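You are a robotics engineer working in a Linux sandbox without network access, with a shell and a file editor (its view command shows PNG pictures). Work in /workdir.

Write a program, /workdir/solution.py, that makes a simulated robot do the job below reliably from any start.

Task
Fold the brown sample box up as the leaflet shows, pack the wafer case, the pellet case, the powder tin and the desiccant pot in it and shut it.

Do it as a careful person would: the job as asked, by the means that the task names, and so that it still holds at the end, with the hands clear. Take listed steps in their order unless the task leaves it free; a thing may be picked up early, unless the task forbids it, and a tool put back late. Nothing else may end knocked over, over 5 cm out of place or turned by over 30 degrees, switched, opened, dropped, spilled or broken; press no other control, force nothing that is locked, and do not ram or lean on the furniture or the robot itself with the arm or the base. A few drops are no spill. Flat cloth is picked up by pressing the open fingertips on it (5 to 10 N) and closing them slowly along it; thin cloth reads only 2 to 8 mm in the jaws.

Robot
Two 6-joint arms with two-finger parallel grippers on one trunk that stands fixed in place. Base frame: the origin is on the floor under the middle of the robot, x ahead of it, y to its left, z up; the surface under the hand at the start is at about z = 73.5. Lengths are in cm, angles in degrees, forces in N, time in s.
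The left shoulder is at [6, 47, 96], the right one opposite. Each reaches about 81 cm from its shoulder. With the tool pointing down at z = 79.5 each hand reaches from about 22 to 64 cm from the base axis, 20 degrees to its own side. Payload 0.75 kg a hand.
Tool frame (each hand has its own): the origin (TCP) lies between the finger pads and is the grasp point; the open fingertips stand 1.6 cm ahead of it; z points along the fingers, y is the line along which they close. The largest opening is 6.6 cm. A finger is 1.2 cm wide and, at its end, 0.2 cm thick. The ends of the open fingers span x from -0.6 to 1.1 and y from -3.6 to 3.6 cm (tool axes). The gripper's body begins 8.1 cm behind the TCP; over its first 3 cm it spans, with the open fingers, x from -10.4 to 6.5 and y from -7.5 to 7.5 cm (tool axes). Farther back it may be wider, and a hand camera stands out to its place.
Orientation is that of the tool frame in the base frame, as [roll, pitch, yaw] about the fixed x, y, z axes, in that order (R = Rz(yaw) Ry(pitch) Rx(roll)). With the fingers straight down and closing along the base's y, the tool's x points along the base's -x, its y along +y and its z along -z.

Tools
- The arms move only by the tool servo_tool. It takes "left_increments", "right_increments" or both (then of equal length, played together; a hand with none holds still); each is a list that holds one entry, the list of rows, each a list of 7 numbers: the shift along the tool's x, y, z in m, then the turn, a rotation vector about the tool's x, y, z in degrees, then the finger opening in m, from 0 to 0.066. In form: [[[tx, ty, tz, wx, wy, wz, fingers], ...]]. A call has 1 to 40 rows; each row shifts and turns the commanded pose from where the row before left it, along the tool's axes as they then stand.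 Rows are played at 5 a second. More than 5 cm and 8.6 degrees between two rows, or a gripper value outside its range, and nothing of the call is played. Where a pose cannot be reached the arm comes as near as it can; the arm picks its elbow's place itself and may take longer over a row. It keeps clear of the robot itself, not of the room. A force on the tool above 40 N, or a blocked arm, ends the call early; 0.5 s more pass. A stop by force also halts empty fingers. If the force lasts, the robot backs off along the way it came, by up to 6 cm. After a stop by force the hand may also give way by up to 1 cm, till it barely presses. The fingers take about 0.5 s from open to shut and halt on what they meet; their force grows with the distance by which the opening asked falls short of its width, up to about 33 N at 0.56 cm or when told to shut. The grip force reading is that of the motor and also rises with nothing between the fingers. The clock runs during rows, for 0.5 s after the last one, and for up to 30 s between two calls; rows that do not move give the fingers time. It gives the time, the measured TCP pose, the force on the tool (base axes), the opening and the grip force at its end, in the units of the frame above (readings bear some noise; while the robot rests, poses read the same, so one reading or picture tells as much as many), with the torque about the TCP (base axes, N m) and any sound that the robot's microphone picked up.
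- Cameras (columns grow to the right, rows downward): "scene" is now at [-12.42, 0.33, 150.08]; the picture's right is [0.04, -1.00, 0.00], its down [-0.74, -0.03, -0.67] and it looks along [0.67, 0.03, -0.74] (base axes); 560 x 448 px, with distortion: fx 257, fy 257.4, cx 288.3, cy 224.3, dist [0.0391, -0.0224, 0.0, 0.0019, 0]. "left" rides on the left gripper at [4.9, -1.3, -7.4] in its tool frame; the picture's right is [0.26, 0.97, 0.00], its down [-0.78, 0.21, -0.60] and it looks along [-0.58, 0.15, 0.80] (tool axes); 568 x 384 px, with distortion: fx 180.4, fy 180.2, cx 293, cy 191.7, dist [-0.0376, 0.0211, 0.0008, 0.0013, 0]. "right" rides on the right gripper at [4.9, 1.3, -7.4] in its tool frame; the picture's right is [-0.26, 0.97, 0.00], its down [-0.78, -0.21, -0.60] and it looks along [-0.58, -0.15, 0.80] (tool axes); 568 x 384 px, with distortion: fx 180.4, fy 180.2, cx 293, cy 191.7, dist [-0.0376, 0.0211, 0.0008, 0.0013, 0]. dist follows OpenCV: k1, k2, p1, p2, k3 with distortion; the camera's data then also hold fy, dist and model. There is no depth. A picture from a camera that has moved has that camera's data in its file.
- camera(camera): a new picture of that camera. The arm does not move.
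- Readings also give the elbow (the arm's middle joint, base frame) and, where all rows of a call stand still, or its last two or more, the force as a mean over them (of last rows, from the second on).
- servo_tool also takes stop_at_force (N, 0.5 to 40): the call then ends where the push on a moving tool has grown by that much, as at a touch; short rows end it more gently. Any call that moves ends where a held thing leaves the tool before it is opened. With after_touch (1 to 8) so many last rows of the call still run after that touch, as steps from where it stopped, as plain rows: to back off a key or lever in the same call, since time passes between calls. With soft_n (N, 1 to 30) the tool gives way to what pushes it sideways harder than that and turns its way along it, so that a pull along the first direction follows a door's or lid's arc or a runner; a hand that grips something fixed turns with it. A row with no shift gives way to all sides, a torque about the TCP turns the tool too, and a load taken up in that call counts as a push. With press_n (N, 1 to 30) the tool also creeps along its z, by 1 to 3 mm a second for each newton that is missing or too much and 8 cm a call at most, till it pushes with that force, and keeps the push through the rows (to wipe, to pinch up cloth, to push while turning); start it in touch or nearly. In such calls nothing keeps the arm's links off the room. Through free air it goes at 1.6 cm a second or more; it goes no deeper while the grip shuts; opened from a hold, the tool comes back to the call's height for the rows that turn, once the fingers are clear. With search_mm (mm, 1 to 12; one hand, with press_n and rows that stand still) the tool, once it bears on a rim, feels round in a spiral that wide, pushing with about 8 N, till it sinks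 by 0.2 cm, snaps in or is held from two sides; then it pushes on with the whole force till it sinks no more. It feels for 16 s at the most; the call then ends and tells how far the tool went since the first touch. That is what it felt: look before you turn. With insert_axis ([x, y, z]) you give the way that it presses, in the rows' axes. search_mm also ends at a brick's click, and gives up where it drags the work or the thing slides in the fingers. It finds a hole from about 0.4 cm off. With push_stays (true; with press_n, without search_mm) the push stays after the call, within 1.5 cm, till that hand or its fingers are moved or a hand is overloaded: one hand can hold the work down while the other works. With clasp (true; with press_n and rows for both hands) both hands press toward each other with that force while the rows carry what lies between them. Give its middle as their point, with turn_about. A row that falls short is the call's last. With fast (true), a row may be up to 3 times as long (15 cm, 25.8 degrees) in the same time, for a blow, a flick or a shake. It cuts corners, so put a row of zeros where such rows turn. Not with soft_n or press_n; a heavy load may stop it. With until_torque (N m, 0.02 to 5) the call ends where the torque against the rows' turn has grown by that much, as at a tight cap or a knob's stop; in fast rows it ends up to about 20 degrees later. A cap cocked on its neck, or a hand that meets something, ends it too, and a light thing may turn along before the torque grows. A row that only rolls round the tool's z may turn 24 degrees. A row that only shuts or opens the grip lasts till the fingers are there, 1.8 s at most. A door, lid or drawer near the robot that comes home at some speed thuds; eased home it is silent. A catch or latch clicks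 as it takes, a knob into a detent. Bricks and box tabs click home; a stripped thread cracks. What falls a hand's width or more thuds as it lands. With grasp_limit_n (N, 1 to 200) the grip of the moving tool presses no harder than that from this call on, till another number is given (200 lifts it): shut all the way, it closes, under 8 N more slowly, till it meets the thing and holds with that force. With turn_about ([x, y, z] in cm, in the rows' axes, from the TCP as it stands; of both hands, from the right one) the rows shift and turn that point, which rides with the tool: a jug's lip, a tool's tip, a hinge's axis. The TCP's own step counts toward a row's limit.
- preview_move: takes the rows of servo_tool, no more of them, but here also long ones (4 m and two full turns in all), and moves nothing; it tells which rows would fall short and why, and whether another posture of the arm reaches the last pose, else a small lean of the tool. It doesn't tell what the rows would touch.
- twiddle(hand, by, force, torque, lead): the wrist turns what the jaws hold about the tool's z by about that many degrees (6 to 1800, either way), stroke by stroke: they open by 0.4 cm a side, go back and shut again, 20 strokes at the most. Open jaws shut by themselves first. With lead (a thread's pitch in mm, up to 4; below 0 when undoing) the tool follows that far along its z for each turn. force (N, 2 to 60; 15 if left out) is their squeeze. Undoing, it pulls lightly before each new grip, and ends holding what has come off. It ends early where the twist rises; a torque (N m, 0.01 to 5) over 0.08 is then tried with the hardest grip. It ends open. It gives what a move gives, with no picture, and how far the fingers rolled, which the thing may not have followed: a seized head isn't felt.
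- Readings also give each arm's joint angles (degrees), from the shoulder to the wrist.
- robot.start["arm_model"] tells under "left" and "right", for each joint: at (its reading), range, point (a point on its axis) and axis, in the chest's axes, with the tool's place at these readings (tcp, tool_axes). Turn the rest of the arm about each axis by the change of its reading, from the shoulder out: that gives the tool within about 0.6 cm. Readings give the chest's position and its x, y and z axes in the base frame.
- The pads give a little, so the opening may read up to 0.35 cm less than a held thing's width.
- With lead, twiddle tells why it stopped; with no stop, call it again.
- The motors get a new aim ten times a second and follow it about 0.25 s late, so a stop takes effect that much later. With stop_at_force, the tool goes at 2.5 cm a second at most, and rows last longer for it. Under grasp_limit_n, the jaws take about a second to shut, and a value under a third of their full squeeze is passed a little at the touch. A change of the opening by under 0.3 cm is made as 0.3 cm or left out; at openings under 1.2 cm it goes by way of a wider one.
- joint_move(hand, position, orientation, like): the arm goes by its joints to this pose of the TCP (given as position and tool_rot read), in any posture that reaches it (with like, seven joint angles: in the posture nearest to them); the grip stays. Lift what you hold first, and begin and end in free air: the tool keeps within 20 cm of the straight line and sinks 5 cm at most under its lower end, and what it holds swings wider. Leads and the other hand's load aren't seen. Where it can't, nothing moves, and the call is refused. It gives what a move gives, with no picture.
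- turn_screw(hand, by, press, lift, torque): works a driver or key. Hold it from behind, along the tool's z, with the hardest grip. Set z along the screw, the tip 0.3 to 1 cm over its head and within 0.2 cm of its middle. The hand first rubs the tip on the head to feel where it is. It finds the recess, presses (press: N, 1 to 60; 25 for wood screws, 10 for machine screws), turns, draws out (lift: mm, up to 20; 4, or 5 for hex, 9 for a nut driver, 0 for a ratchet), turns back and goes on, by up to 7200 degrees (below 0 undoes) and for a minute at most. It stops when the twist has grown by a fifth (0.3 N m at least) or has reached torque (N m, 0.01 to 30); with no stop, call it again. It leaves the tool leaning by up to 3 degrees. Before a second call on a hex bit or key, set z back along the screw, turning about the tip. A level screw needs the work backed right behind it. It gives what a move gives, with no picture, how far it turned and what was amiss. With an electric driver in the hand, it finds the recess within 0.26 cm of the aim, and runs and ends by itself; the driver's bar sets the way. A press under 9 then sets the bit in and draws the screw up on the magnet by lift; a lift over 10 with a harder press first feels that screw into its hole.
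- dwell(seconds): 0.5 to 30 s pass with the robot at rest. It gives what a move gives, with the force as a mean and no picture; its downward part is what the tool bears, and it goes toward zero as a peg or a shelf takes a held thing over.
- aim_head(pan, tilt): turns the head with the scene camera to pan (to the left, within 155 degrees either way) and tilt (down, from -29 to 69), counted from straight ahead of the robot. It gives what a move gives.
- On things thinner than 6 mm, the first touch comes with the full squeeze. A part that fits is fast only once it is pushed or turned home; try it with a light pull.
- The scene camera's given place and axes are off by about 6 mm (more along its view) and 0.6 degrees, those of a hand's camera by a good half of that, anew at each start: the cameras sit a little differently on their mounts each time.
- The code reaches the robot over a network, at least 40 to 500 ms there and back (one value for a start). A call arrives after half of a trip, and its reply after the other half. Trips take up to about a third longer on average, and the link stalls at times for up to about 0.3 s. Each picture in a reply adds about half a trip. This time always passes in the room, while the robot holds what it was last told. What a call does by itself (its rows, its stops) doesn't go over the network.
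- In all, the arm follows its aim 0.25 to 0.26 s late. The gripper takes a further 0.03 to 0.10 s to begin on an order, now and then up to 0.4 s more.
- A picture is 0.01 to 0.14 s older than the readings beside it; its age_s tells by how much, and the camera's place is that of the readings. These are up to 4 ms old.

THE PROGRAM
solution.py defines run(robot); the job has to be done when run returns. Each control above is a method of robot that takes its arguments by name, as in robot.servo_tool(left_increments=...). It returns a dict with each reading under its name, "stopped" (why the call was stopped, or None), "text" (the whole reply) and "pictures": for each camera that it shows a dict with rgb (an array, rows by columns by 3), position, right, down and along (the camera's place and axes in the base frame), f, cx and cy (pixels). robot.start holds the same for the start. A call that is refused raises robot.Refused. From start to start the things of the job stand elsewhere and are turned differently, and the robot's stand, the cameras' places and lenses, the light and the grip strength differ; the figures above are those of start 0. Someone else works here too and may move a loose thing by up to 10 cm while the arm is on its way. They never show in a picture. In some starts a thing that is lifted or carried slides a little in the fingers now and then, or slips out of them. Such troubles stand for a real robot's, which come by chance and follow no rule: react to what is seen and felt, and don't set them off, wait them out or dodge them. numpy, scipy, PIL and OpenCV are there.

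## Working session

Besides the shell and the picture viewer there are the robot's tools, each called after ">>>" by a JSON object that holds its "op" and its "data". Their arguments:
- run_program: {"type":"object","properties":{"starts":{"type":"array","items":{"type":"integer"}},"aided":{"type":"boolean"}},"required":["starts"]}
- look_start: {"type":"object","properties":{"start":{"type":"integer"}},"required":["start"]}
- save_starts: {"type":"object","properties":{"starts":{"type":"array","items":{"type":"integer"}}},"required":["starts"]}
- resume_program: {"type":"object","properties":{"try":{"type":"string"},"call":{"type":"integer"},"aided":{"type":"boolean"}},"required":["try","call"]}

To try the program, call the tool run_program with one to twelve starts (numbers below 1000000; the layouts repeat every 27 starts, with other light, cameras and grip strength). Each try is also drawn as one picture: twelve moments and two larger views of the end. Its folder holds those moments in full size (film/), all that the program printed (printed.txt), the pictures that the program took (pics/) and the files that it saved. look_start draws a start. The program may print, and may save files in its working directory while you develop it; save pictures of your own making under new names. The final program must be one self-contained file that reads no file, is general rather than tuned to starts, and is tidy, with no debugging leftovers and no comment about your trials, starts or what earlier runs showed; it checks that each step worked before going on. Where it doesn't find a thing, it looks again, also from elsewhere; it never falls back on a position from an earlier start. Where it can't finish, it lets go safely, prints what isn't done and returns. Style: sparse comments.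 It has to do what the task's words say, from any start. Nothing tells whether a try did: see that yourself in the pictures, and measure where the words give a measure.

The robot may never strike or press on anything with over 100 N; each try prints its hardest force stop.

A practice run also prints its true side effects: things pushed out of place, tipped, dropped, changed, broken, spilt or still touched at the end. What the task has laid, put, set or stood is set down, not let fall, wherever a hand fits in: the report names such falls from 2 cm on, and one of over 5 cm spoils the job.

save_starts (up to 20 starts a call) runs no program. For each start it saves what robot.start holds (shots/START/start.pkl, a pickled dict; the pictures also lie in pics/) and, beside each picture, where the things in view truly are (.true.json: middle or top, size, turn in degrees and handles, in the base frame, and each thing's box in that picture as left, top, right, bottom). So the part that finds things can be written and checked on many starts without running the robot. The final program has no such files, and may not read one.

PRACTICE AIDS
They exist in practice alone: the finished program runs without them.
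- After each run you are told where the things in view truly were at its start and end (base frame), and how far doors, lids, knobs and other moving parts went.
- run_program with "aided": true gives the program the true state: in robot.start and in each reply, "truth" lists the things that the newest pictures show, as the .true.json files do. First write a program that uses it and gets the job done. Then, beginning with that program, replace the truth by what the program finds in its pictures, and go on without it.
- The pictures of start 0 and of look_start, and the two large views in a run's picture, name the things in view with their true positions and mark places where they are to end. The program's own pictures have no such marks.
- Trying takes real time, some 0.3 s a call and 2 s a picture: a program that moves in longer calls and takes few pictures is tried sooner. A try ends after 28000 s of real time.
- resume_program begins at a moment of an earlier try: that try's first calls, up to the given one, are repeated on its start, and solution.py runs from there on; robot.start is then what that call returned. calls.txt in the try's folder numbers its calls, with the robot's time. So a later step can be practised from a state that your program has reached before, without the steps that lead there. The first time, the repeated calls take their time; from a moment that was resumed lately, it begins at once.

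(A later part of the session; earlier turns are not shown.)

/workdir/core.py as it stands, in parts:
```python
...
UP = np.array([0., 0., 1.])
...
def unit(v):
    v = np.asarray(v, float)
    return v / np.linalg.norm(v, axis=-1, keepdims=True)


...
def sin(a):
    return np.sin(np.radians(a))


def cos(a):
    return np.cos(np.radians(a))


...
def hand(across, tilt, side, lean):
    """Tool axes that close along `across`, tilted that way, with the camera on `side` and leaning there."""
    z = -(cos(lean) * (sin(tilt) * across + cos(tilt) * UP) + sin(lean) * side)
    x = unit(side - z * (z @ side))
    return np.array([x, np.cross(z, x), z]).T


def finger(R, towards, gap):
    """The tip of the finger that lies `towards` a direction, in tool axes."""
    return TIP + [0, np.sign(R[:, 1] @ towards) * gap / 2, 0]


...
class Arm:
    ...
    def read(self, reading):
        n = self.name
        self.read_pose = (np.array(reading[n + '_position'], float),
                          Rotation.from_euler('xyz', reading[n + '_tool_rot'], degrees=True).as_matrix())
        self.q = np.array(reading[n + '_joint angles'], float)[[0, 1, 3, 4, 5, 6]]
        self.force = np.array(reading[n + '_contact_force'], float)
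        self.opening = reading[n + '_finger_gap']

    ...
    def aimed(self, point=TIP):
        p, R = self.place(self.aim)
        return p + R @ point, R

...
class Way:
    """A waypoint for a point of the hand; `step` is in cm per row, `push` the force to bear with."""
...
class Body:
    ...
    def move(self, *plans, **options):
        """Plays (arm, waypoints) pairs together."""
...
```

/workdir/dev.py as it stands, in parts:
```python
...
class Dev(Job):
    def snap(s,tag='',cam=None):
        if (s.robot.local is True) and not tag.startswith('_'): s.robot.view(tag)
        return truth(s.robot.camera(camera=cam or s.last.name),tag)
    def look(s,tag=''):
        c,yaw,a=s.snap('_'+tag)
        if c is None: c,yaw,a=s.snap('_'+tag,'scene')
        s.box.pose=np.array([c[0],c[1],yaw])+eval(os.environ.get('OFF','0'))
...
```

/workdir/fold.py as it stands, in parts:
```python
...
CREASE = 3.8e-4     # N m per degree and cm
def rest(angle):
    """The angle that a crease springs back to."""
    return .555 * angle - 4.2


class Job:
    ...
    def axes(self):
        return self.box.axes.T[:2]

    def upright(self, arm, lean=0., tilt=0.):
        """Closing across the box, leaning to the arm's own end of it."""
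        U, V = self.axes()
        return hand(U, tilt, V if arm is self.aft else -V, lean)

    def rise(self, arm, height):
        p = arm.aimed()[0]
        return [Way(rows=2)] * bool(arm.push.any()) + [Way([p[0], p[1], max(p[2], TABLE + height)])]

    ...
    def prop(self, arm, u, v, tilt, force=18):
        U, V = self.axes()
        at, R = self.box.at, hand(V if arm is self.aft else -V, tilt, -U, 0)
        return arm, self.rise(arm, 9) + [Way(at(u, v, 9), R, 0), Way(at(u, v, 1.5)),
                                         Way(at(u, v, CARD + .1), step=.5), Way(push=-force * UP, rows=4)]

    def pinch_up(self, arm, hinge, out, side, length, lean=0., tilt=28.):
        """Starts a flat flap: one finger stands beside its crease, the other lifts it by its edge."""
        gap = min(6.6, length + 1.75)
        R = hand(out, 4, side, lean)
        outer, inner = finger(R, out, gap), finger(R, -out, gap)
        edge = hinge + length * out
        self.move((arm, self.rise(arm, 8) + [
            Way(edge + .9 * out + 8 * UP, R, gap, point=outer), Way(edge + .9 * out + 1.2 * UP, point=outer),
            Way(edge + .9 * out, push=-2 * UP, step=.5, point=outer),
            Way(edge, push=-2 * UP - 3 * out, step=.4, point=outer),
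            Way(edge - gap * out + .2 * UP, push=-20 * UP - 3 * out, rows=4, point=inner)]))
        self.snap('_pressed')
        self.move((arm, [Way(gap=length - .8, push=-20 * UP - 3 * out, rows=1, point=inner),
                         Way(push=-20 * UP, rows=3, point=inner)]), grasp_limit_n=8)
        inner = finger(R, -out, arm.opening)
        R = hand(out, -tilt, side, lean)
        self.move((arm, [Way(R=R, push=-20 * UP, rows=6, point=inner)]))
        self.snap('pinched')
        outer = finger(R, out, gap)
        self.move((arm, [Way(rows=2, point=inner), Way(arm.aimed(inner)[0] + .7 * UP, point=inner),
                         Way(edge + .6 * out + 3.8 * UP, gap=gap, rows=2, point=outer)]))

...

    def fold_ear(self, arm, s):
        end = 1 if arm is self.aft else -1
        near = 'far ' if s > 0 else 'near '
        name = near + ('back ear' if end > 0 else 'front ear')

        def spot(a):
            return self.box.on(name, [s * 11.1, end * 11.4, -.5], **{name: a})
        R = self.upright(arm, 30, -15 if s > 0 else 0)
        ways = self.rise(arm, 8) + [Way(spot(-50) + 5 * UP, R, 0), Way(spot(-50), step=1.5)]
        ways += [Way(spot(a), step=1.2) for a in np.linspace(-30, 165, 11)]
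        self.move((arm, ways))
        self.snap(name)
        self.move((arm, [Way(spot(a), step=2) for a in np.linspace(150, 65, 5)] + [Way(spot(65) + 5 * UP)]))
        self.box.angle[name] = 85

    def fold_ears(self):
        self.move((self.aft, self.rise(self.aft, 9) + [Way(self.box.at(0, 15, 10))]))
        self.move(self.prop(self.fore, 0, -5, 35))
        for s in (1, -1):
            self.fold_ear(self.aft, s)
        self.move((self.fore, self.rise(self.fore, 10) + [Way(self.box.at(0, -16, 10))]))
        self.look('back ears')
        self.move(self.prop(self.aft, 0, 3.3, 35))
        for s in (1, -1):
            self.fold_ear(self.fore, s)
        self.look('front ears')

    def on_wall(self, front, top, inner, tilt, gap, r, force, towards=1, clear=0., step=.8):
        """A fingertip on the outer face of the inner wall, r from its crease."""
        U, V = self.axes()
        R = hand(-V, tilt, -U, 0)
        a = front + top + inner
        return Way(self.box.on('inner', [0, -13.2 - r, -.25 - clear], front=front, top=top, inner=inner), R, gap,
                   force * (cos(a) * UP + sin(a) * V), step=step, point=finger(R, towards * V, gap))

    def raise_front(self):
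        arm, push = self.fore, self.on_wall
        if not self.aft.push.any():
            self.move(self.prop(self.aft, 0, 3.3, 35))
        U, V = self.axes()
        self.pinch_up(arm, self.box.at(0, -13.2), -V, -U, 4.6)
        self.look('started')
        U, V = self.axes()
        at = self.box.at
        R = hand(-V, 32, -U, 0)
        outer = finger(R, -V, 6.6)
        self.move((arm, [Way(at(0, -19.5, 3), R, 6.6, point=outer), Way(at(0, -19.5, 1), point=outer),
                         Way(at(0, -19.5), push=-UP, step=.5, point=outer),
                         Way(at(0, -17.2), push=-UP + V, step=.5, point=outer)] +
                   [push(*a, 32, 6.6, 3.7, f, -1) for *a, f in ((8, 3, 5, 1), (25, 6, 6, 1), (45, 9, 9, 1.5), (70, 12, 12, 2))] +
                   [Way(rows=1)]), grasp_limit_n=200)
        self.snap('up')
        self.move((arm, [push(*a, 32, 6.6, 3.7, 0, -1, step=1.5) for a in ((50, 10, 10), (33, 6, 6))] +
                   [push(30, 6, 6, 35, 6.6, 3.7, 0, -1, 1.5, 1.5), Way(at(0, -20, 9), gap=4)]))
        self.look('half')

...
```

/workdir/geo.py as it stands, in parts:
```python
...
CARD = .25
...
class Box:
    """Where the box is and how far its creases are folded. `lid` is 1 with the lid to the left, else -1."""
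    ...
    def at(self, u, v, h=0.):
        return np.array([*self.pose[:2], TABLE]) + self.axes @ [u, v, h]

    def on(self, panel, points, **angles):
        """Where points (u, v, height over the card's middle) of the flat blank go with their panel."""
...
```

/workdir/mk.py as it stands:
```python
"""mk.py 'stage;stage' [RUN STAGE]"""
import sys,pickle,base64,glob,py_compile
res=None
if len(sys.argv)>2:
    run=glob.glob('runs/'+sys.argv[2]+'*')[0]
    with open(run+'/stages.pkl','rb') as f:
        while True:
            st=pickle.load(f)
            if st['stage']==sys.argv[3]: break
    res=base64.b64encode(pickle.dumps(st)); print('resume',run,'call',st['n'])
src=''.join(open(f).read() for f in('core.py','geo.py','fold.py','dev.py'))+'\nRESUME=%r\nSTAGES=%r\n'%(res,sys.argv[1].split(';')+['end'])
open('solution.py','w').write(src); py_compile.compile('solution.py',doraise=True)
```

View /workdir/v/a.jpg

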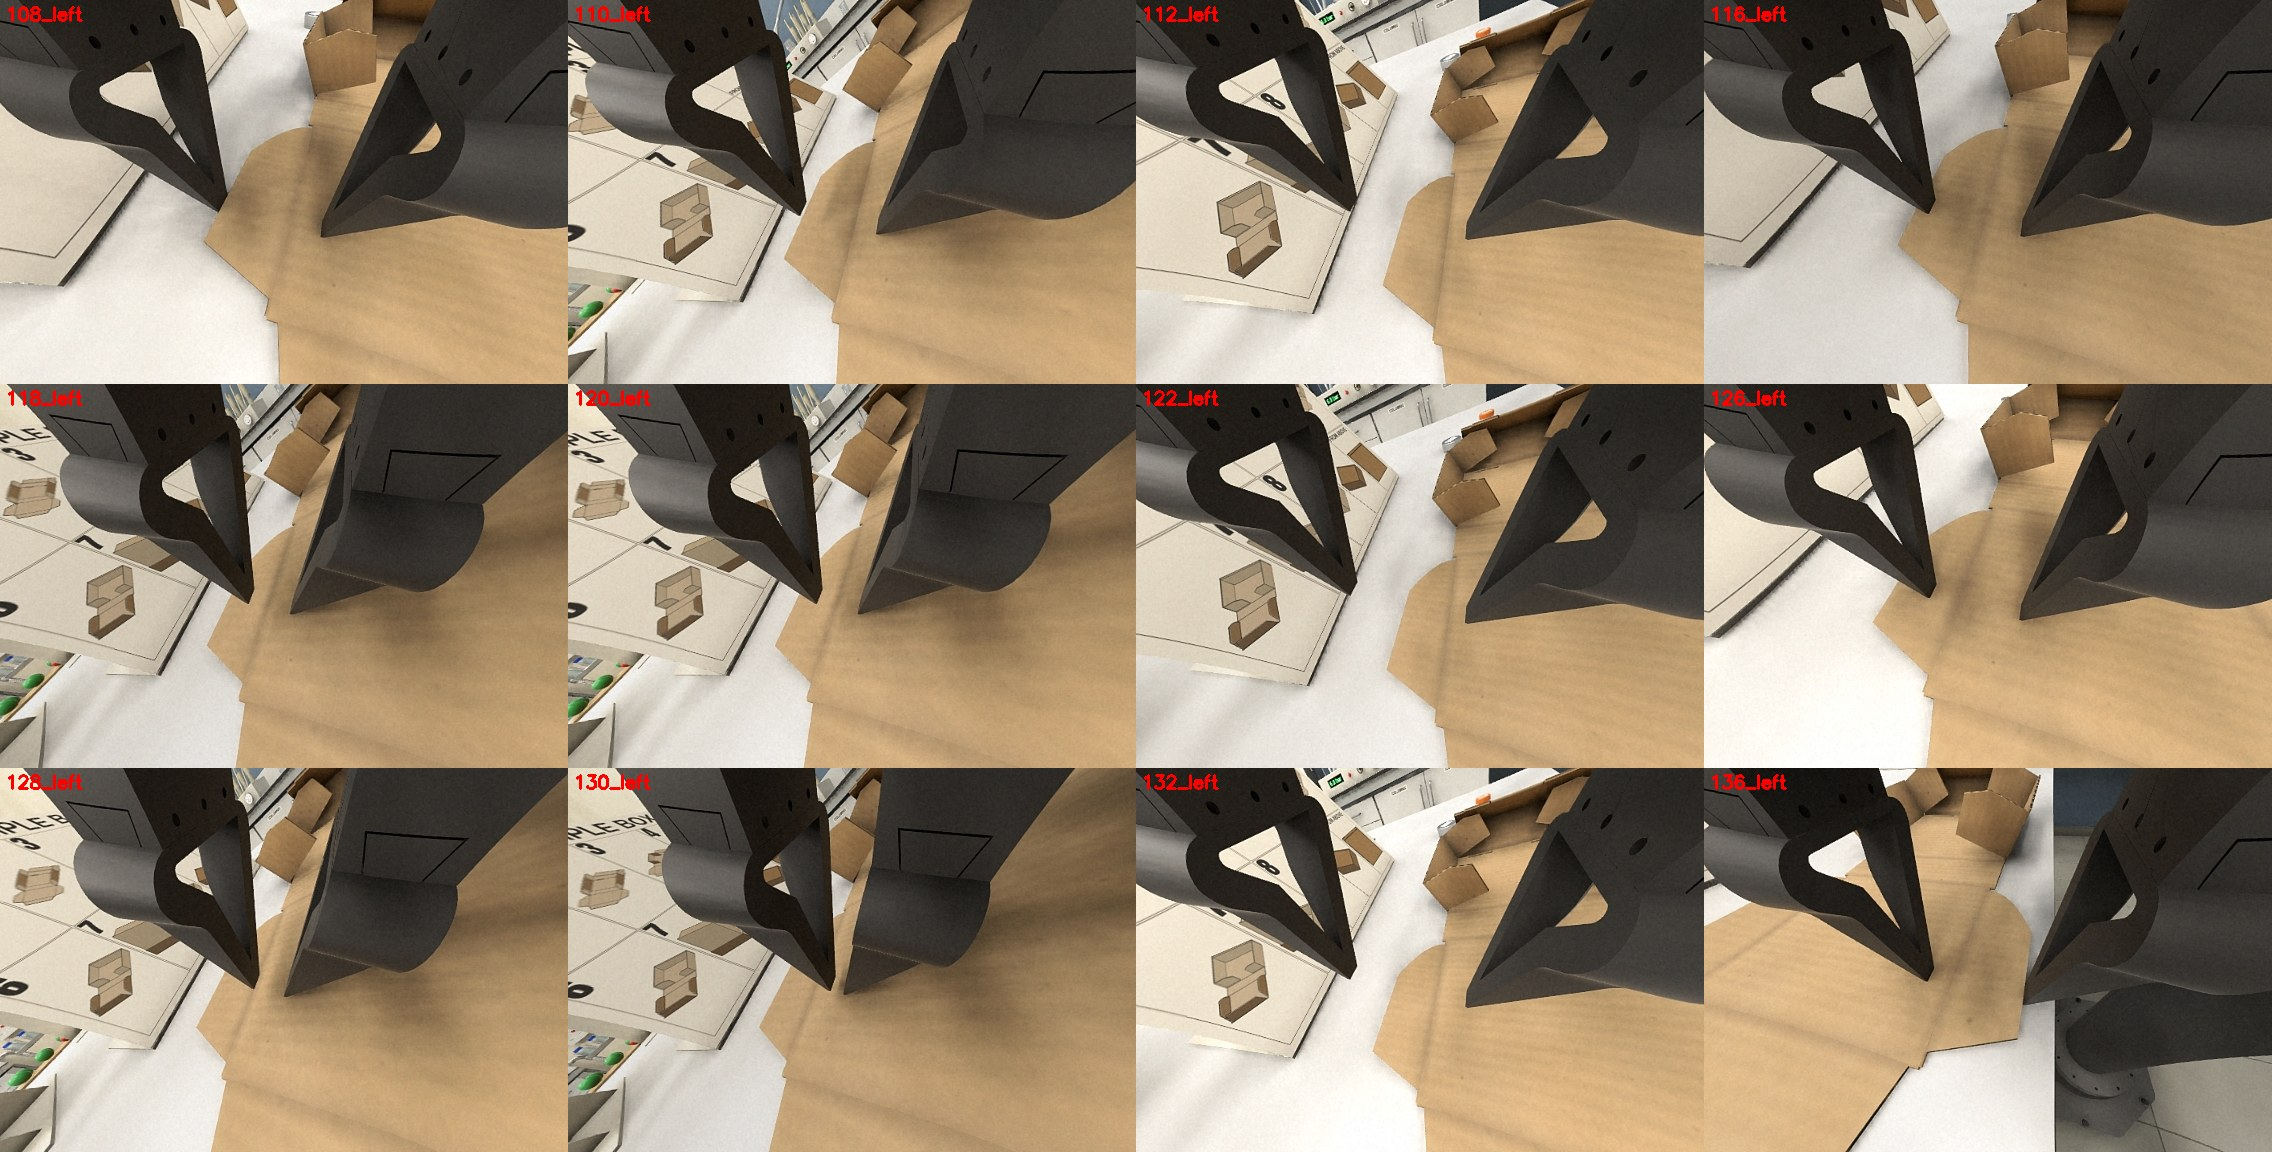

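```bash
cd /workdir && python3 - <<'E'
s=open('fold.py').read()
a=s.index("    def pinch_up("); b=s.index("    def fold_ear(")
s=s[:a]+'''    def pinch_up(self, arm, hinge, out, side, length, lean=0.):
        """Starts a flat flap: one finger stands beside its crease, the other lifts it by its edge."""
        gap, press = min(6.6, length + 2.2), -20 * UP
        R = hand(out, 4, side, lean)
        outer, edge = finger(R, out, gap), hinge + length * out
        self.move((arm, self.rise(arm, 7) + [
            Way(edge + .9 * out + 7 * UP, R, gap, point=outer), Way(edge + .9 * out + 1.2 * UP, point=outer),
            Way(edge + .9 * out, push=-2 * UP, step=.5, point=outer),
            Way(edge, push=-2 * UP - 3 * out, step=.4, point=outer),
            Way(push=press - 3 * out, rows=4)]))
        for tilt in 3.2, 2, .8, -.4:
            gap = arm.opening - .45
            R = hand(out, tilt, side, lean)
            self.move((arm, [Way(edge, R, gap, press - 2 * out, point=finger(R, out, gap + .2)),
                             Way(push=press - 2 * out, rows=2)]), grasp_limit_n=10)
            if arm.grip > 6:
                break
        gap = arm.opening
        inner = finger(R, -out, gap - .15)
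        self.move((arm, [Way(gap=gap - 1.5, push=press, point=inner),
                         Way(R=hand(out, -23, side, lean), push=press, rows=5, point=inner)]))
        lifted = arm.grip > 5 and arm.opening > gap - 1
        self.snap('pinched %s' % lifted)
        self.move((arm, [Way(push=press / 4, rows=2, point=inner), Way(gap=gap + .4, point=inner),
                         Way(arm.aimed(inner)[0] + .7 * UP + .4 * out, point=inner),
                         Way(edge + .8 * out + 3.8 * UP, rows=2, point=finger(R, out, gap + .4))]))
        return lifted

    def start_flap(self, arm, hinge, out, side, length, lean=0.):
        for _ in range(3):
            A = self.box.axes
            lifted = self.pinch_up(arm, self.box.at(*hinge), A @ [*out, 0], A @ [*side, 0], length, lean)
            self.look('started')
            if lifted:
                return

    def sweep(self, arm, hinge, out, side, length, width, top, tilt=30., lean=0., late=(10., 25.), gap=4.):
        """Goes under a started flap and bends it over to `top` degrees."""
        hinge, out, side = self.box.at(*hinge), self.box.axes @ [*out, 0], self.box.axes @ [*side, 0]
        R = hand(out, tilt, side, lean)
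        outer = finger(R, out, gap)
        edge, low, r = hinge + length * out, .45 * sin(lean) * UP, length - 1.1

        def arc(a, r, R=None, step=.8):
            normal = cos(a) * UP - sin(a) * out
            force = CREASE * width * (.445 * a + 12.6) / (r if a > 70 else length) * 100
            return Way(hinge + .12 * UP + r * (cos(a) * out + sin(a) * UP) - .12 * normal + low * abs(cos(a)), R,
                       push=force * normal, step=step, point=outer)
        self.move((arm, [Way(edge + 1.2 * out + 2.5 * UP, R, gap, point=outer), Way(edge + 1.2 * out + UP, point=outer),
                         Way(edge + 1.2 * out + low, push=-UP, step=.5, point=outer),
                         Way(edge - .7 * out + low, push=-UP - 1.5 * out, step=.5, point=outer),
                         arc(15, length - .9, step=.5), arc(35, length - 1.1, step=.6),
                         arc(60, r, hand(out, late[0], side, late[1]), .6)] +
                   [arc(a, r) for a in np.linspace(60, top, 7)[1:]] + [arc(top, r)]), grasp_limit_n=200)
        self.snap('swept')
        back = [arc(a, r, step=1.5) for a in np.linspace(top, rest(top) - 25, 5)[1:]]
        for way, k in zip(back, (.6, .3, 0, 0)):
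            way.push = way.push * k
        self.move((arm, back + [Way(back[-1].p + 5 * UP, point=outer)]))

    def fold_side(self, s):
        name = 'far side' if s > 0 else 'near side'
        U, V = self.axes()
        self.move((self.aft, self.rise(self.aft, 9) + [Way(self.box.at(0, 14, 10), hand(V, 35, -U, 0))]))
        self.start_flap(self.fore, (8.1 * s, -5.5), (s, 0), (0, -1), 4.85)
        U, V = self.axes()
        lean = 28 if s > 0 else 5
        self.move((self.fore, [Way(self.box.at(11 * s, -6, 7), hand(s * U, 20, -V, lean))]))
        self.move(self.prop(self.aft, -2 * s, 5, 35))
        self.sweep(self.fore, (8.1 * s, -4.5), (s, 0), (0, -1), 4.85, 17, 158,
                   *((22, 28, (10, 25)) if s > 0 else (26, 5, (5, 15))))
        self.box.angle[name] = 80
        self.look(name)

    def fold_wing(self, s):
        U, V = self.axes()
        self.move((self.fore, self.rise(self.fore, 10) + [Way(self.box.at(0, 3, 10), hand(-V, 22, -U, 0))]))
        if s:
            hinge, out, side, length = (7.75 * s, 23), (s, 0), (0, 1), 3.95
        else:
            hinge, out, side, length = (-3, 26.7), (0, 1), (-1, 0), 3.98
        self.start_flap(self.aft, hinge, out, side, length)
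        tilt, lean, late = {1: (22, 28, (10, 28)), -1: (26, 10, (8, 20)), 0: (30, 0, (28, 0))}[s]
        A = self.box.axes
        self.move((self.aft, [Way(self.box.at(*np.add(hinge, np.multiply(out, 3.5)), 6), hand(A @ [*out, 0], tilt, A @ [*side, 0], lean))]))
        self.move(self.prop(self.fore, -2 * s, 17, 22, 22))
        self.sweep(self.aft, hinge, out, side, length, 13, 178, tilt, lean, late)
        self.look('wing')

    def nudge(self, arm, s):
        """Takes up the slack that folding the ears has left in a side's crease."""
        R, name = self.upright(arm, 25, -10 * s), 'far side' if s > 0 else 'near side'

        def spot(a):
            return self.box.on(name, [s * 12, -4.5, -.4], **{name: a})
        self.move((arm, self.rise(arm, 8) + [Way(spot(50) + 4 * UP, R, 0), Way(spot(50), step=1.5), Way(spot(75)),
                                             Way(spot(97), step=.6), Way(spot(60), step=1), Way(spot(60) + 5 * UP)]))

'''+s[b:]
s=s.replace("""            self.fold_ear(self.fore, s)
        self.look""","""            self.fold_ear(self.fore, s)
            self.nudge(self.fore, s)
        self.look""")
s=s.replace("spot(-50) + 5 * UP, R, 0), Way(spot(-50), step=1.5)]","spot(-60) + 5 * UP, R, 0), Way(spot(-60), step=1.5)]").replace("np.linspace(-30, 165, 11)","np.linspace(-40, 160, 11)")
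s=s.replace("""        self.pinch_up(arm, self.box.at(0, -13.2), -V, -U, 4.6)
        self.look('started')
""","""        self.start_flap(arm, (0, -13.2), (0, -1), (-1, 0), 4.6)
""")
s=s.replace("    def on_wall(","""    def shift(self, *place):
        for i in range(3):
            d = np.array(place) - self.box.pose
            if np.abs(d[:2]).max() < .6 and abs(d[2]) < 1.6:
                break
            self.move(self.prop(self.fore, 0, -1, 18, 10), self.prop(self.aft, -2, 20, 15, 10))
            goal, plans = Box(*place, self.box.lid), []
            for arm, u, v in (self.fore, 0, -1), (self.aft, -2, 20):
                p = goal.at(u, v, CARD + .1)
                f = unit(p - self.box.at(u, v, CARD + .1)) * 5 - 10 * UP
                plans.append((arm, [Way(push=f), Way(p, push=f, rows=10), Way(push=f, rows=2), Way(rows=2), Way(p + 9 * UP)]))
            self.move(*plans)
            self.look('shifted')

    def on_wall(""")
open('fold.py','w').write(s)
s=open('core.py').read()
s=s.replace("        self.opening = reading[n + '_finger_gap']","        self.opening, self.grip = reading[n + '_finger_gap'], reading[n + '_grasp_force']")
open('core.py','w').write(s)
E
python3 mk.py 'shift(41.5,-13,2);fold_wing(1);fold_wing(-1);fold_wing(0)' && (J=1 NS=3 MF=.8 python3 sim.py 10 41.5,-6.2,-5 'st(88,front=90,top=90,inner=90)' | cut -c1-130| sed 's/[LR][bf]ear=[0-9]* //g; s/[LR]side=[0-9]* //g; s/Wtop.*innerW=[0-9]*//; s/TRUTH //' > /tmp/o1 &) ; sleep 2;  python3 mk.py 'fold_side(1);fold_side(-1);fold_ears();raise_front();roll_front()'; J=2 NS=3 MF=.8 python3 sim.py 10 41.5,-6.2,-5 | cut -c1-130 | sed 's/TRUTH //' | grep -v -E "_start|^ *(a|b|c|d|open) "; cat /tmp/o1
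```

```text
    [41.5, -6.2, 73.6] -5.0 0
# STAGE fold_side(1) call 0
   pinched False [41.4, -6.2, 73.6] -5.5 0 Rside=14
   pinched False [40.9, -5.9, 73.6] -6.9 0 Rside=36
   pinched False [40.5, -5.7, 73.6] -8.0 0 Rside=43
   swept [40.3, -5.7, 73.6] -8.8 0 Rbear=-4 Rfear=-3 Rside=152
   _far side [40.3, -5.7, 73.6] -8.9 0 Rbear=-4 Rfear=-3 Rside=80
# STAGE fold_side(-1) call 31
   pinched False [40.5, -5.6, 73.6] -7.9 0 Lside=32 Rbear=-4 Rfear=-3 Rside=79
END 65.09999999994679Traceback (most recent call last):
  File "/workdir/sim.py", line 143, in <module>
    try: runpy.run_path(src)['run'](S)
         ~~~~~~~~~~~~~~~~~~~~~~~~~~^^^
  File "/workdir/solution.py", line 598, in run
    if name!='end': eval('J.'+name)
                    ~~~~^^^^^^^^^^^
  File "<string>", line 1, in <module>
  File "/workdir/solution.py", line 394, in fold_side
    self.start_flap(self.fore, (8.1 * s, -5.5), (s, 0), (0, -1), 4.85)
    ~~~~~~~~~~~~~~~^^^^^^^^^^^^^^^^^^^^^^^^^^^^^^^^^^^^^^^^^^^^^^^^^^^
  File "/workdir/solution.py", line 361, in start_flap
    lifted = self.pinch_up(arm, self.box.at(*hinge), A @ [*out, 0], A @ [*side, 0], length, lean)
  File "/workdir/solution.py", line 353, in pinch_up
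    self.move((arm, [Way(push=press / 4, rows=2, point=inner), Way(gap=gap + .4, point=inner),
    ~~~~~~~~~^^^^^^^^^^^^^^^^^^^^^^^^^^^^^^^^^^^^^^^^^^^^^^^^^^^^^^^^^^^^^^^^^^^^^^^^^^^^^^^^^
                     Way(arm.aimed(inner)[0] + .7 * UP + .4 * out, point=inner),
                     ^^^^^^^^^^^^^^^^^^^^^^^^^^^^^^^^^^^^^^^^^^^^^^^^^^^^^^^^^^^
                     Way(edge + .8 * out + 3.8 * UP, rows=2, point=finger(R, out, gap + .4))]))
                     ^^^^^^^^^^^^^^^^^^^^^^^^^^^^^^^^^^^^^^^^^^^^^^^^^^^^^^^^^^^^^^^^^^^^^^^^^^
  File "/workdir/solution.py", line 585, in move
    def move(*p,**k): J.last=p[0][0]; return mv(*p,**k)
                                             ~~^^^^^^^^
  File "/workdir/solution.py", line 212, in move
    reply = self.robot.servo_tool(**{a.name + '_increments': [r[i:i + 40]] for a, r in rows.items()}, **options)
  File "/workdir/solution.py", line 558, in g
    def g(*a,**kw): s.n+=1; return v(*a,**kw)
                                   ~^^^^^^^^^
  File "/workdir/sim.py", line 97, in servo_tool
    w=np.array(R_[a][r]); S=s.cmd[a]; assert np.linalg.norm(w[:3])<=.05 and np.linalg.norm(w[3:6])<=8.6 and 0<=w[6]<=.066001 and len(R_[a])<=40
                                             ^^^^^^^^^^^^^^^^^^^^^^^^^^^^^^^^^^^^^^^^^^^^^^^^^^^^^^^^^^^^^^^^^^^^^^^^^^^^^^^^^^^^^^^^^^^^^^^^^^
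AssertionError
```

```bash
cd /workdir && ls && cat core.py geo.py
```

```text
__pycache__
armfit.py
ba.pkl
ba.py
cal1.pkl
cal1.py
cal2.py
calib.pkl
calib2.pkl
cam.py
core.py
dev.py
e.py
exp1.py
exp10.py
exp11.py
exp2.py
exp3.py
exp4.py
exp5.py
exp6.py
exp7.py
exp8.py
exp9.py
fit0.py
fold.py
fr1.py
fr2.py
geo.py
gf.sh
grid.py
kin.py
kin0.py
lay.py
lg.sh
lib0.py
mk.py
mk.sh
mock.py
mosaic.py
pics
plot.py
runs
shape.py
sheet.py
shots
sim.py
solution.py
start0
stiff.py
tr.sh
two.sh
v
import cv2
import numpy as np
from scipy.spatial.transform import Rotation

TABLE = 73.5
UP = np.array([0., 0., 1.])
TIP = np.array([.3, 0., 1.6])


def unit(v):
    v = np.asarray(v, float)
    return v / np.linalg.norm(v, axis=-1, keepdims=True)


def turn(axis, degrees=None):
    """Rotation about an axis, or by a rotation vector in degrees."""
    v = np.asarray(axis, float) if degrees is None else unit(axis) * degrees
    return cv2.Rodrigues(np.radians(v))[0]


def rx(a):
    return turn([a, 0, 0])


def ry(a):
    return turn([0, a, 0])


def rz(a):
    return turn([0, 0, a])


def rotvec(R):
    return Rotation.from_matrix(R).as_rotvec(degrees=True)


def sin(a):
    return np.sin(np.radians(a))


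def cos(a):
    return np.cos(np.radians(a))


def atan2(y, x):
    return np.degrees(np.arctan2(y, x))


def wrap(a):
    return (a + 180) % 360 - 180


def hand(across, tilt, side, lean):
    """Tool axes that close along `across`, tilted that way, with the camera on `side` and leaning there."""
    z = -(cos(lean) * (sin(tilt) * across + cos(tilt) * UP) + sin(lean) * side)
    x = unit(side - z * (z @ side))
    return np.array([x, np.cross(z, x), z]).T


def finger(R, towards, gap):
    """The tip of the finger that lies `towards` a direction, in tool axes."""
    return TIP + [0, np.sign(R[:, 1] @ towards) * gap / 2, 0]


DOWN = np.diag([-1., 1., -1.])


class Failed(Exception):
    pass


# ---------------------------------------------------------------- arms

LOW = np.array([-175, -104, 14, -175, -105, -175.])
HIGH = np.array([175, 70, 178, 175, 126, 175.])
STIFFNESS = np.array([1.35, 5.5, 5.5, 1.15, 2.5, 0.2])      # N m per degree
SAG = np.array([0, 0.6, 0.2, 0, 0.2, 0])
DEAD_BAND = np.array([0.03, 0.62, 0.4, 0.25, 0.28, 0.1])
UPPER_ARM, FOREARM, HAND = np.array([5.955, 0, 30]), 30., 19.97


class Arm:
    """One arm. `error` holds its joint offsets, camera mount and base offset, as seen by its camera."""

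    def __init__(self, name, reading):
        self.name = name
        self.sign = -1 if name == 'left' else 1
        self.shoulder = np.array([6., -47. * self.sign, 96.])
        self.error = np.zeros(18)
        self.read(reading)
        self.gap = 6.6
        self.sent = (np.array(reading[name + '_position']) + [0, 0, .4], DOWN)
        self.aim, self.pull, self.slack = self.q.copy(), self.q.copy(), np.zeros(6)
        self.push, self.trim = np.zeros(3), np.zeros(6)

    def read(self, reading):
        n = self.name
        self.read_pose = (np.array(reading[n + '_position'], float),
                          Rotation.from_euler('xyz', reading[n + '_tool_rot'], degrees=True).as_matrix())
        self.q = np.array(reading[n + '_joint angles'], float)[[0, 1, 3, 4, 5, 6]]
        self.force = np.array(reading[n + '_contact_force'], float)
        self.opening, self.grip = reading[n + '_finger_gap'], reading[n + '_grasp_force']

    def halted(self):
        self.sent, self.aim, self.pull = self.read_pose, self.q.copy(), self.q.copy()
        self.slack, self.push = np.zeros(6), np.zeros(3)

    def chain(self, q):
        """Nominal TCP place and axes, and each joint's axis and a point on it."""
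        s = self.sign
        R1 = rz(s * q[0])
        R2 = R1 @ ry(q[1])
        R3 = R2 @ ry(q[2])
        R4 = R3 @ rz(s * q[3])
        R5 = R4 @ ry(q[4])
        elbow = self.shoulder + R2 @ UPPER_ARM
        wrist = elbow + FOREARM * R3[:, 2]
        axes = np.array([s * UP, R1[:, 1], R1[:, 1], s * R3[:, 2], R4[:, 1], s * R5[:, 2]])
        points = np.array([self.shoulder, self.shoulder, elbow, wrist, wrist, wrist])
        return wrist + HAND * R5[:, 2], R5 @ rz(s * q[5]), axes, points

    def place(self, q, error=None):
        """True TCP place and axes at these joint readings."""
        e = self.error if error is None else error
        p, R = self.chain(q + e[:6])[:2]
        B = turn(e[15:])
        return self.shoulder + e[12:15] + B @ (p - self.shoulder), B @ R

    def joints(self, p, R, near):
        """Joint readings that put the TCP there, in the posture nearest to `near`; None if out of reach."""
        e, s = self.error, self.sign
        B = turn(e[15:]).T
        R = B @ R
        w = B @ (p - self.shoulder - e[12:15]) - HAND * R[:, 2]
        upper = np.linalg.norm(UPPER_ARM)
        c = (w @ w - upper ** 2 - FOREARM ** 2) / (2 * upper * FOREARM)
        if abs(c) > 1:
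            return None
        bend, kink, waist = np.degrees(np.arccos(c)), atan2(UPPER_ARM[0], UPPER_ARM[2]), atan2(w[1], w[0])
        q1 = atan2(np.hypot(w[0], w[1]), w[2]) - atan2(FOREARM * sin(bend), upper + FOREARM * c) - kink
        M = (rz(waist) @ ry(q1 + bend + kink)).T @ R
        q3, q4 = s * atan2(M[1, 2], M[0, 2]), np.degrees(np.arccos(np.clip(M[2, 2], -1, 1)))
        q5 = s * atan2(M[2, 1], -M[2, 0])
        options = np.array([[s * waist, q1, bend + kink, q3, q4, q5],
                            [s * waist, q1, bend + kink, q3 + 180, -q4, q5 + 180]]) - e[:6]
        options = near + wrap(options - near)
        return options[np.abs(options - near)[:, 3:5].sum(1).argmin()]

    def tip(self, point=TIP):
        p, R = self.place(self.q)
        return p + R @ point

    def aimed(self, point=TIP):
        p, R = self.place(self.aim)
        return p + R @ point, R

    def row(self, q, push, gap, point):
        """Rows that take the joints to q and bear with `push`, allowing for their give and friction."""
        p, R, axes, points = self.chain(q)
        pull = q + (np.cross(axes, p + R @ point - points) @ push) / 100 / STIFFNESS
        self.slack = np.clip(self.slack + (pull - self.pull) / .15, -1, 1)
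        self.aim, self.pull, self.push, self.gap = q, pull, push, gap
        p, R = self.chain(pull - SAG + DEAD_BAND * self.slack + self.trim)[:2]
        p0, R0 = self.sent
        self.sent = (p, R)
        w = rotvec(R0.T @ R)
        n = int(max(np.linalg.norm(p - p0) / 4.95, np.linalg.norm(w) / 8.55)) + 1
        return [[*((R0 @ turn(w * i / n)).T @ (p - p0) / n / 100), *(w / n), gap / 100] for i in range(n)]

    def rows(self, ways):
        out = []
        for way in ways:
            p0, R0 = self.aimed(way.point)
            f0 = self.push
            p1 = p0 if way.p is None else np.asarray(way.p, float)
            w = np.zeros(3) if way.R is None else rotvec(R0.T @ way.R)
            f1 = np.zeros(3) if way.push is None else np.asarray(way.push, float)
            g0, g1 = self.gap, self.gap if way.gap is None else way.gap
            n = int(max(np.linalg.norm(p1 - p0) / way.step, np.linalg.norm(w) / 7.5, way.rows - .5)) + 1
            for k in np.arange(1, n + 1) / n:
                R = R0 @ turn(w * k)
                q = self.joints(p0 + (p1 - p0) * k - R @ way.point, R, self.aim)
                if q is None or (q < LOW).any() or (q > HIGH).any():
                    raise Failed('the %s hand cannot reach %s %s' % (self.name, p1.round(1), q))
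                gap = g0 + (g1 - g0) * k
                if k < 1 and min(abs(gap - self.gap), abs(gap - g1)) < .35:
                    gap = self.gap
                out += self.row(q, f0 + (f1 - f0) * k, gap, way.point)
        return [[float(x) for x in r] for r in out]


class Way:
    """A waypoint for a point of the hand; `step` is in cm per row, `push` the force to bear with."""

    def __init__(self, p=None, R=None, gap=None, push=None, step=3.5, rows=1, point=TIP):
        self.p, self.R, self.gap, self.push = p, R, gap, push
        self.step, self.rows, self.point = step, rows, np.asarray(point, float)


class Body:
    def __init__(self, robot):
        self.robot = robot
        self.left, self.right = Arm('left', robot.start), Arm('right', robot.start)

    def move(self, *plans, **options):
        """Plays (arm, waypoints) pairs together."""
        rows = {arm: arm.rows(ways) for arm, ways in plans}
        n = max(map(len, rows.values()))
        for arm, r in rows.items():
            r += [[0., 0., 0., 0., 0., 0., arm.gap / 100]] * (n - len(r))
        for i in range(0, n, 40):
            reply = self.robot.servo_tool(**{a.name + '_increments': [r[i:i + 40]] for a, r in rows.items()}, **options)
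            self.left.read(reply)
            self.right.read(reply)
            self.note(reply, rows)
            if reply['stopped']:
                for arm in rows:
                    arm.halted()
                raise Failed('a move was stopped: %s' % reply['stopped'])
        return reply

    def note(self, reply, rows):
        pass


# ---------------------------------------------------------------- the box

CARD = .25


def panels():
    """Each panel's parent, crease (a point and the axis that folds it up) and outline in the flat blank.

    u runs across the blank, v from the front wall towards the lid."""
    def both(half):
        return half + [(-u, v) for u, v in half[::-1]]
    out = {'base': (None, None, None, both([(8.1, -7.68), (8.1, 7.63)]))}
    for name, parent, v, half in (('front', 'base', -7.68, [(8.22, -7.68), (8.22, -12.5)]),
                                  ('top', 'front', -12.5, [(7.91, -12.5), (7.87, -13.2)]),
                                  ('inner', 'top', -13.2, [(7.87, -13.2), (7.6, -17.8)]),
                                  ('back', 'base', 7.63, [(8.12, 7.63), (8.12, 12.4)]),
                                  ('lid', 'back', 12.4, [(7.88, 12.4), (7.88, 26.7)]),
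                                  ('flap', 'lid', 26.7, [(7.25, 26.7), (6.05, 30.68)])):
        out[name] = (parent, (0, v), (np.sign(v), 0), both(half))
    for s, n in ((-1, 'near '), (1, 'far ')):
        for name, parent, point, axis, outline in (
                ('side', 'base', (8.1, 0), (0, -s), [(8.1, -7.3), (12.95, -7.3), (12.95, 7.22), (8.1, 7.22)]),
                ('front ear', n + 'side', (0, -7.35), (-1, 0),
                 [(8.5, -7.35), (8.5, -13.37), (11.8, -13.37), (12.77, -11.35), (12.77, -7.35)]),
                ('back ear', n + 'side', (0, 7.3), (1, 0),
                 [(8.5, 7.3), (12.77, 7.3), (12.77, 10.75), (11.8, 12.8), (8.5, 12.8)]),
                ('wing', 'lid', (7.75, 0), (0, -s), [(7.8, 13.0), (8.7, 13.28), (9.75, 14.13), (10.65, 15.37),
                                                     (11.7, 17.4), (11.7, 24.5), (7.8, 26.03)])):
            out[n + name] = (parent, (s * point[0], point[1]), axis, [(s * u, v) for u, v in outline])
    return out


PANELS = panels()


class Box:
    """Where the box is and how far its creases are folded. `lid` is 1 with the lid to the left, else -1."""

    def __init__(self, x, y, yaw, lid):
        self.pose, self.lid = np.array([x, y, yaw], float), lid
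        self.angle = dict.fromkeys(PANELS, 0.)

    @property
    def axes(self):
        return rz(self.pose[2]) * [1, self.lid, 1]

    def at(self, u, v, h=0.):
        return np.array([*self.pose[:2], TABLE]) + self.axes @ [u, v, h]

    def on(self, panel, points, **angles):
        """Where points (u, v, height over the card's middle) of the flat blank go with their panel."""
        points = np.array(points, float)
        while panel != 'base':
            parent, point, axis, _ = PANELS[panel]
            pivot = np.array([*point, 0])
            points = (points - pivot) @ turn([*axis, 0], angles.get(panel, self.angle[panel])).T + pivot
            panel = parent
        return points @ self.axes.T + self.at(0, 0, CARD / 2)
```

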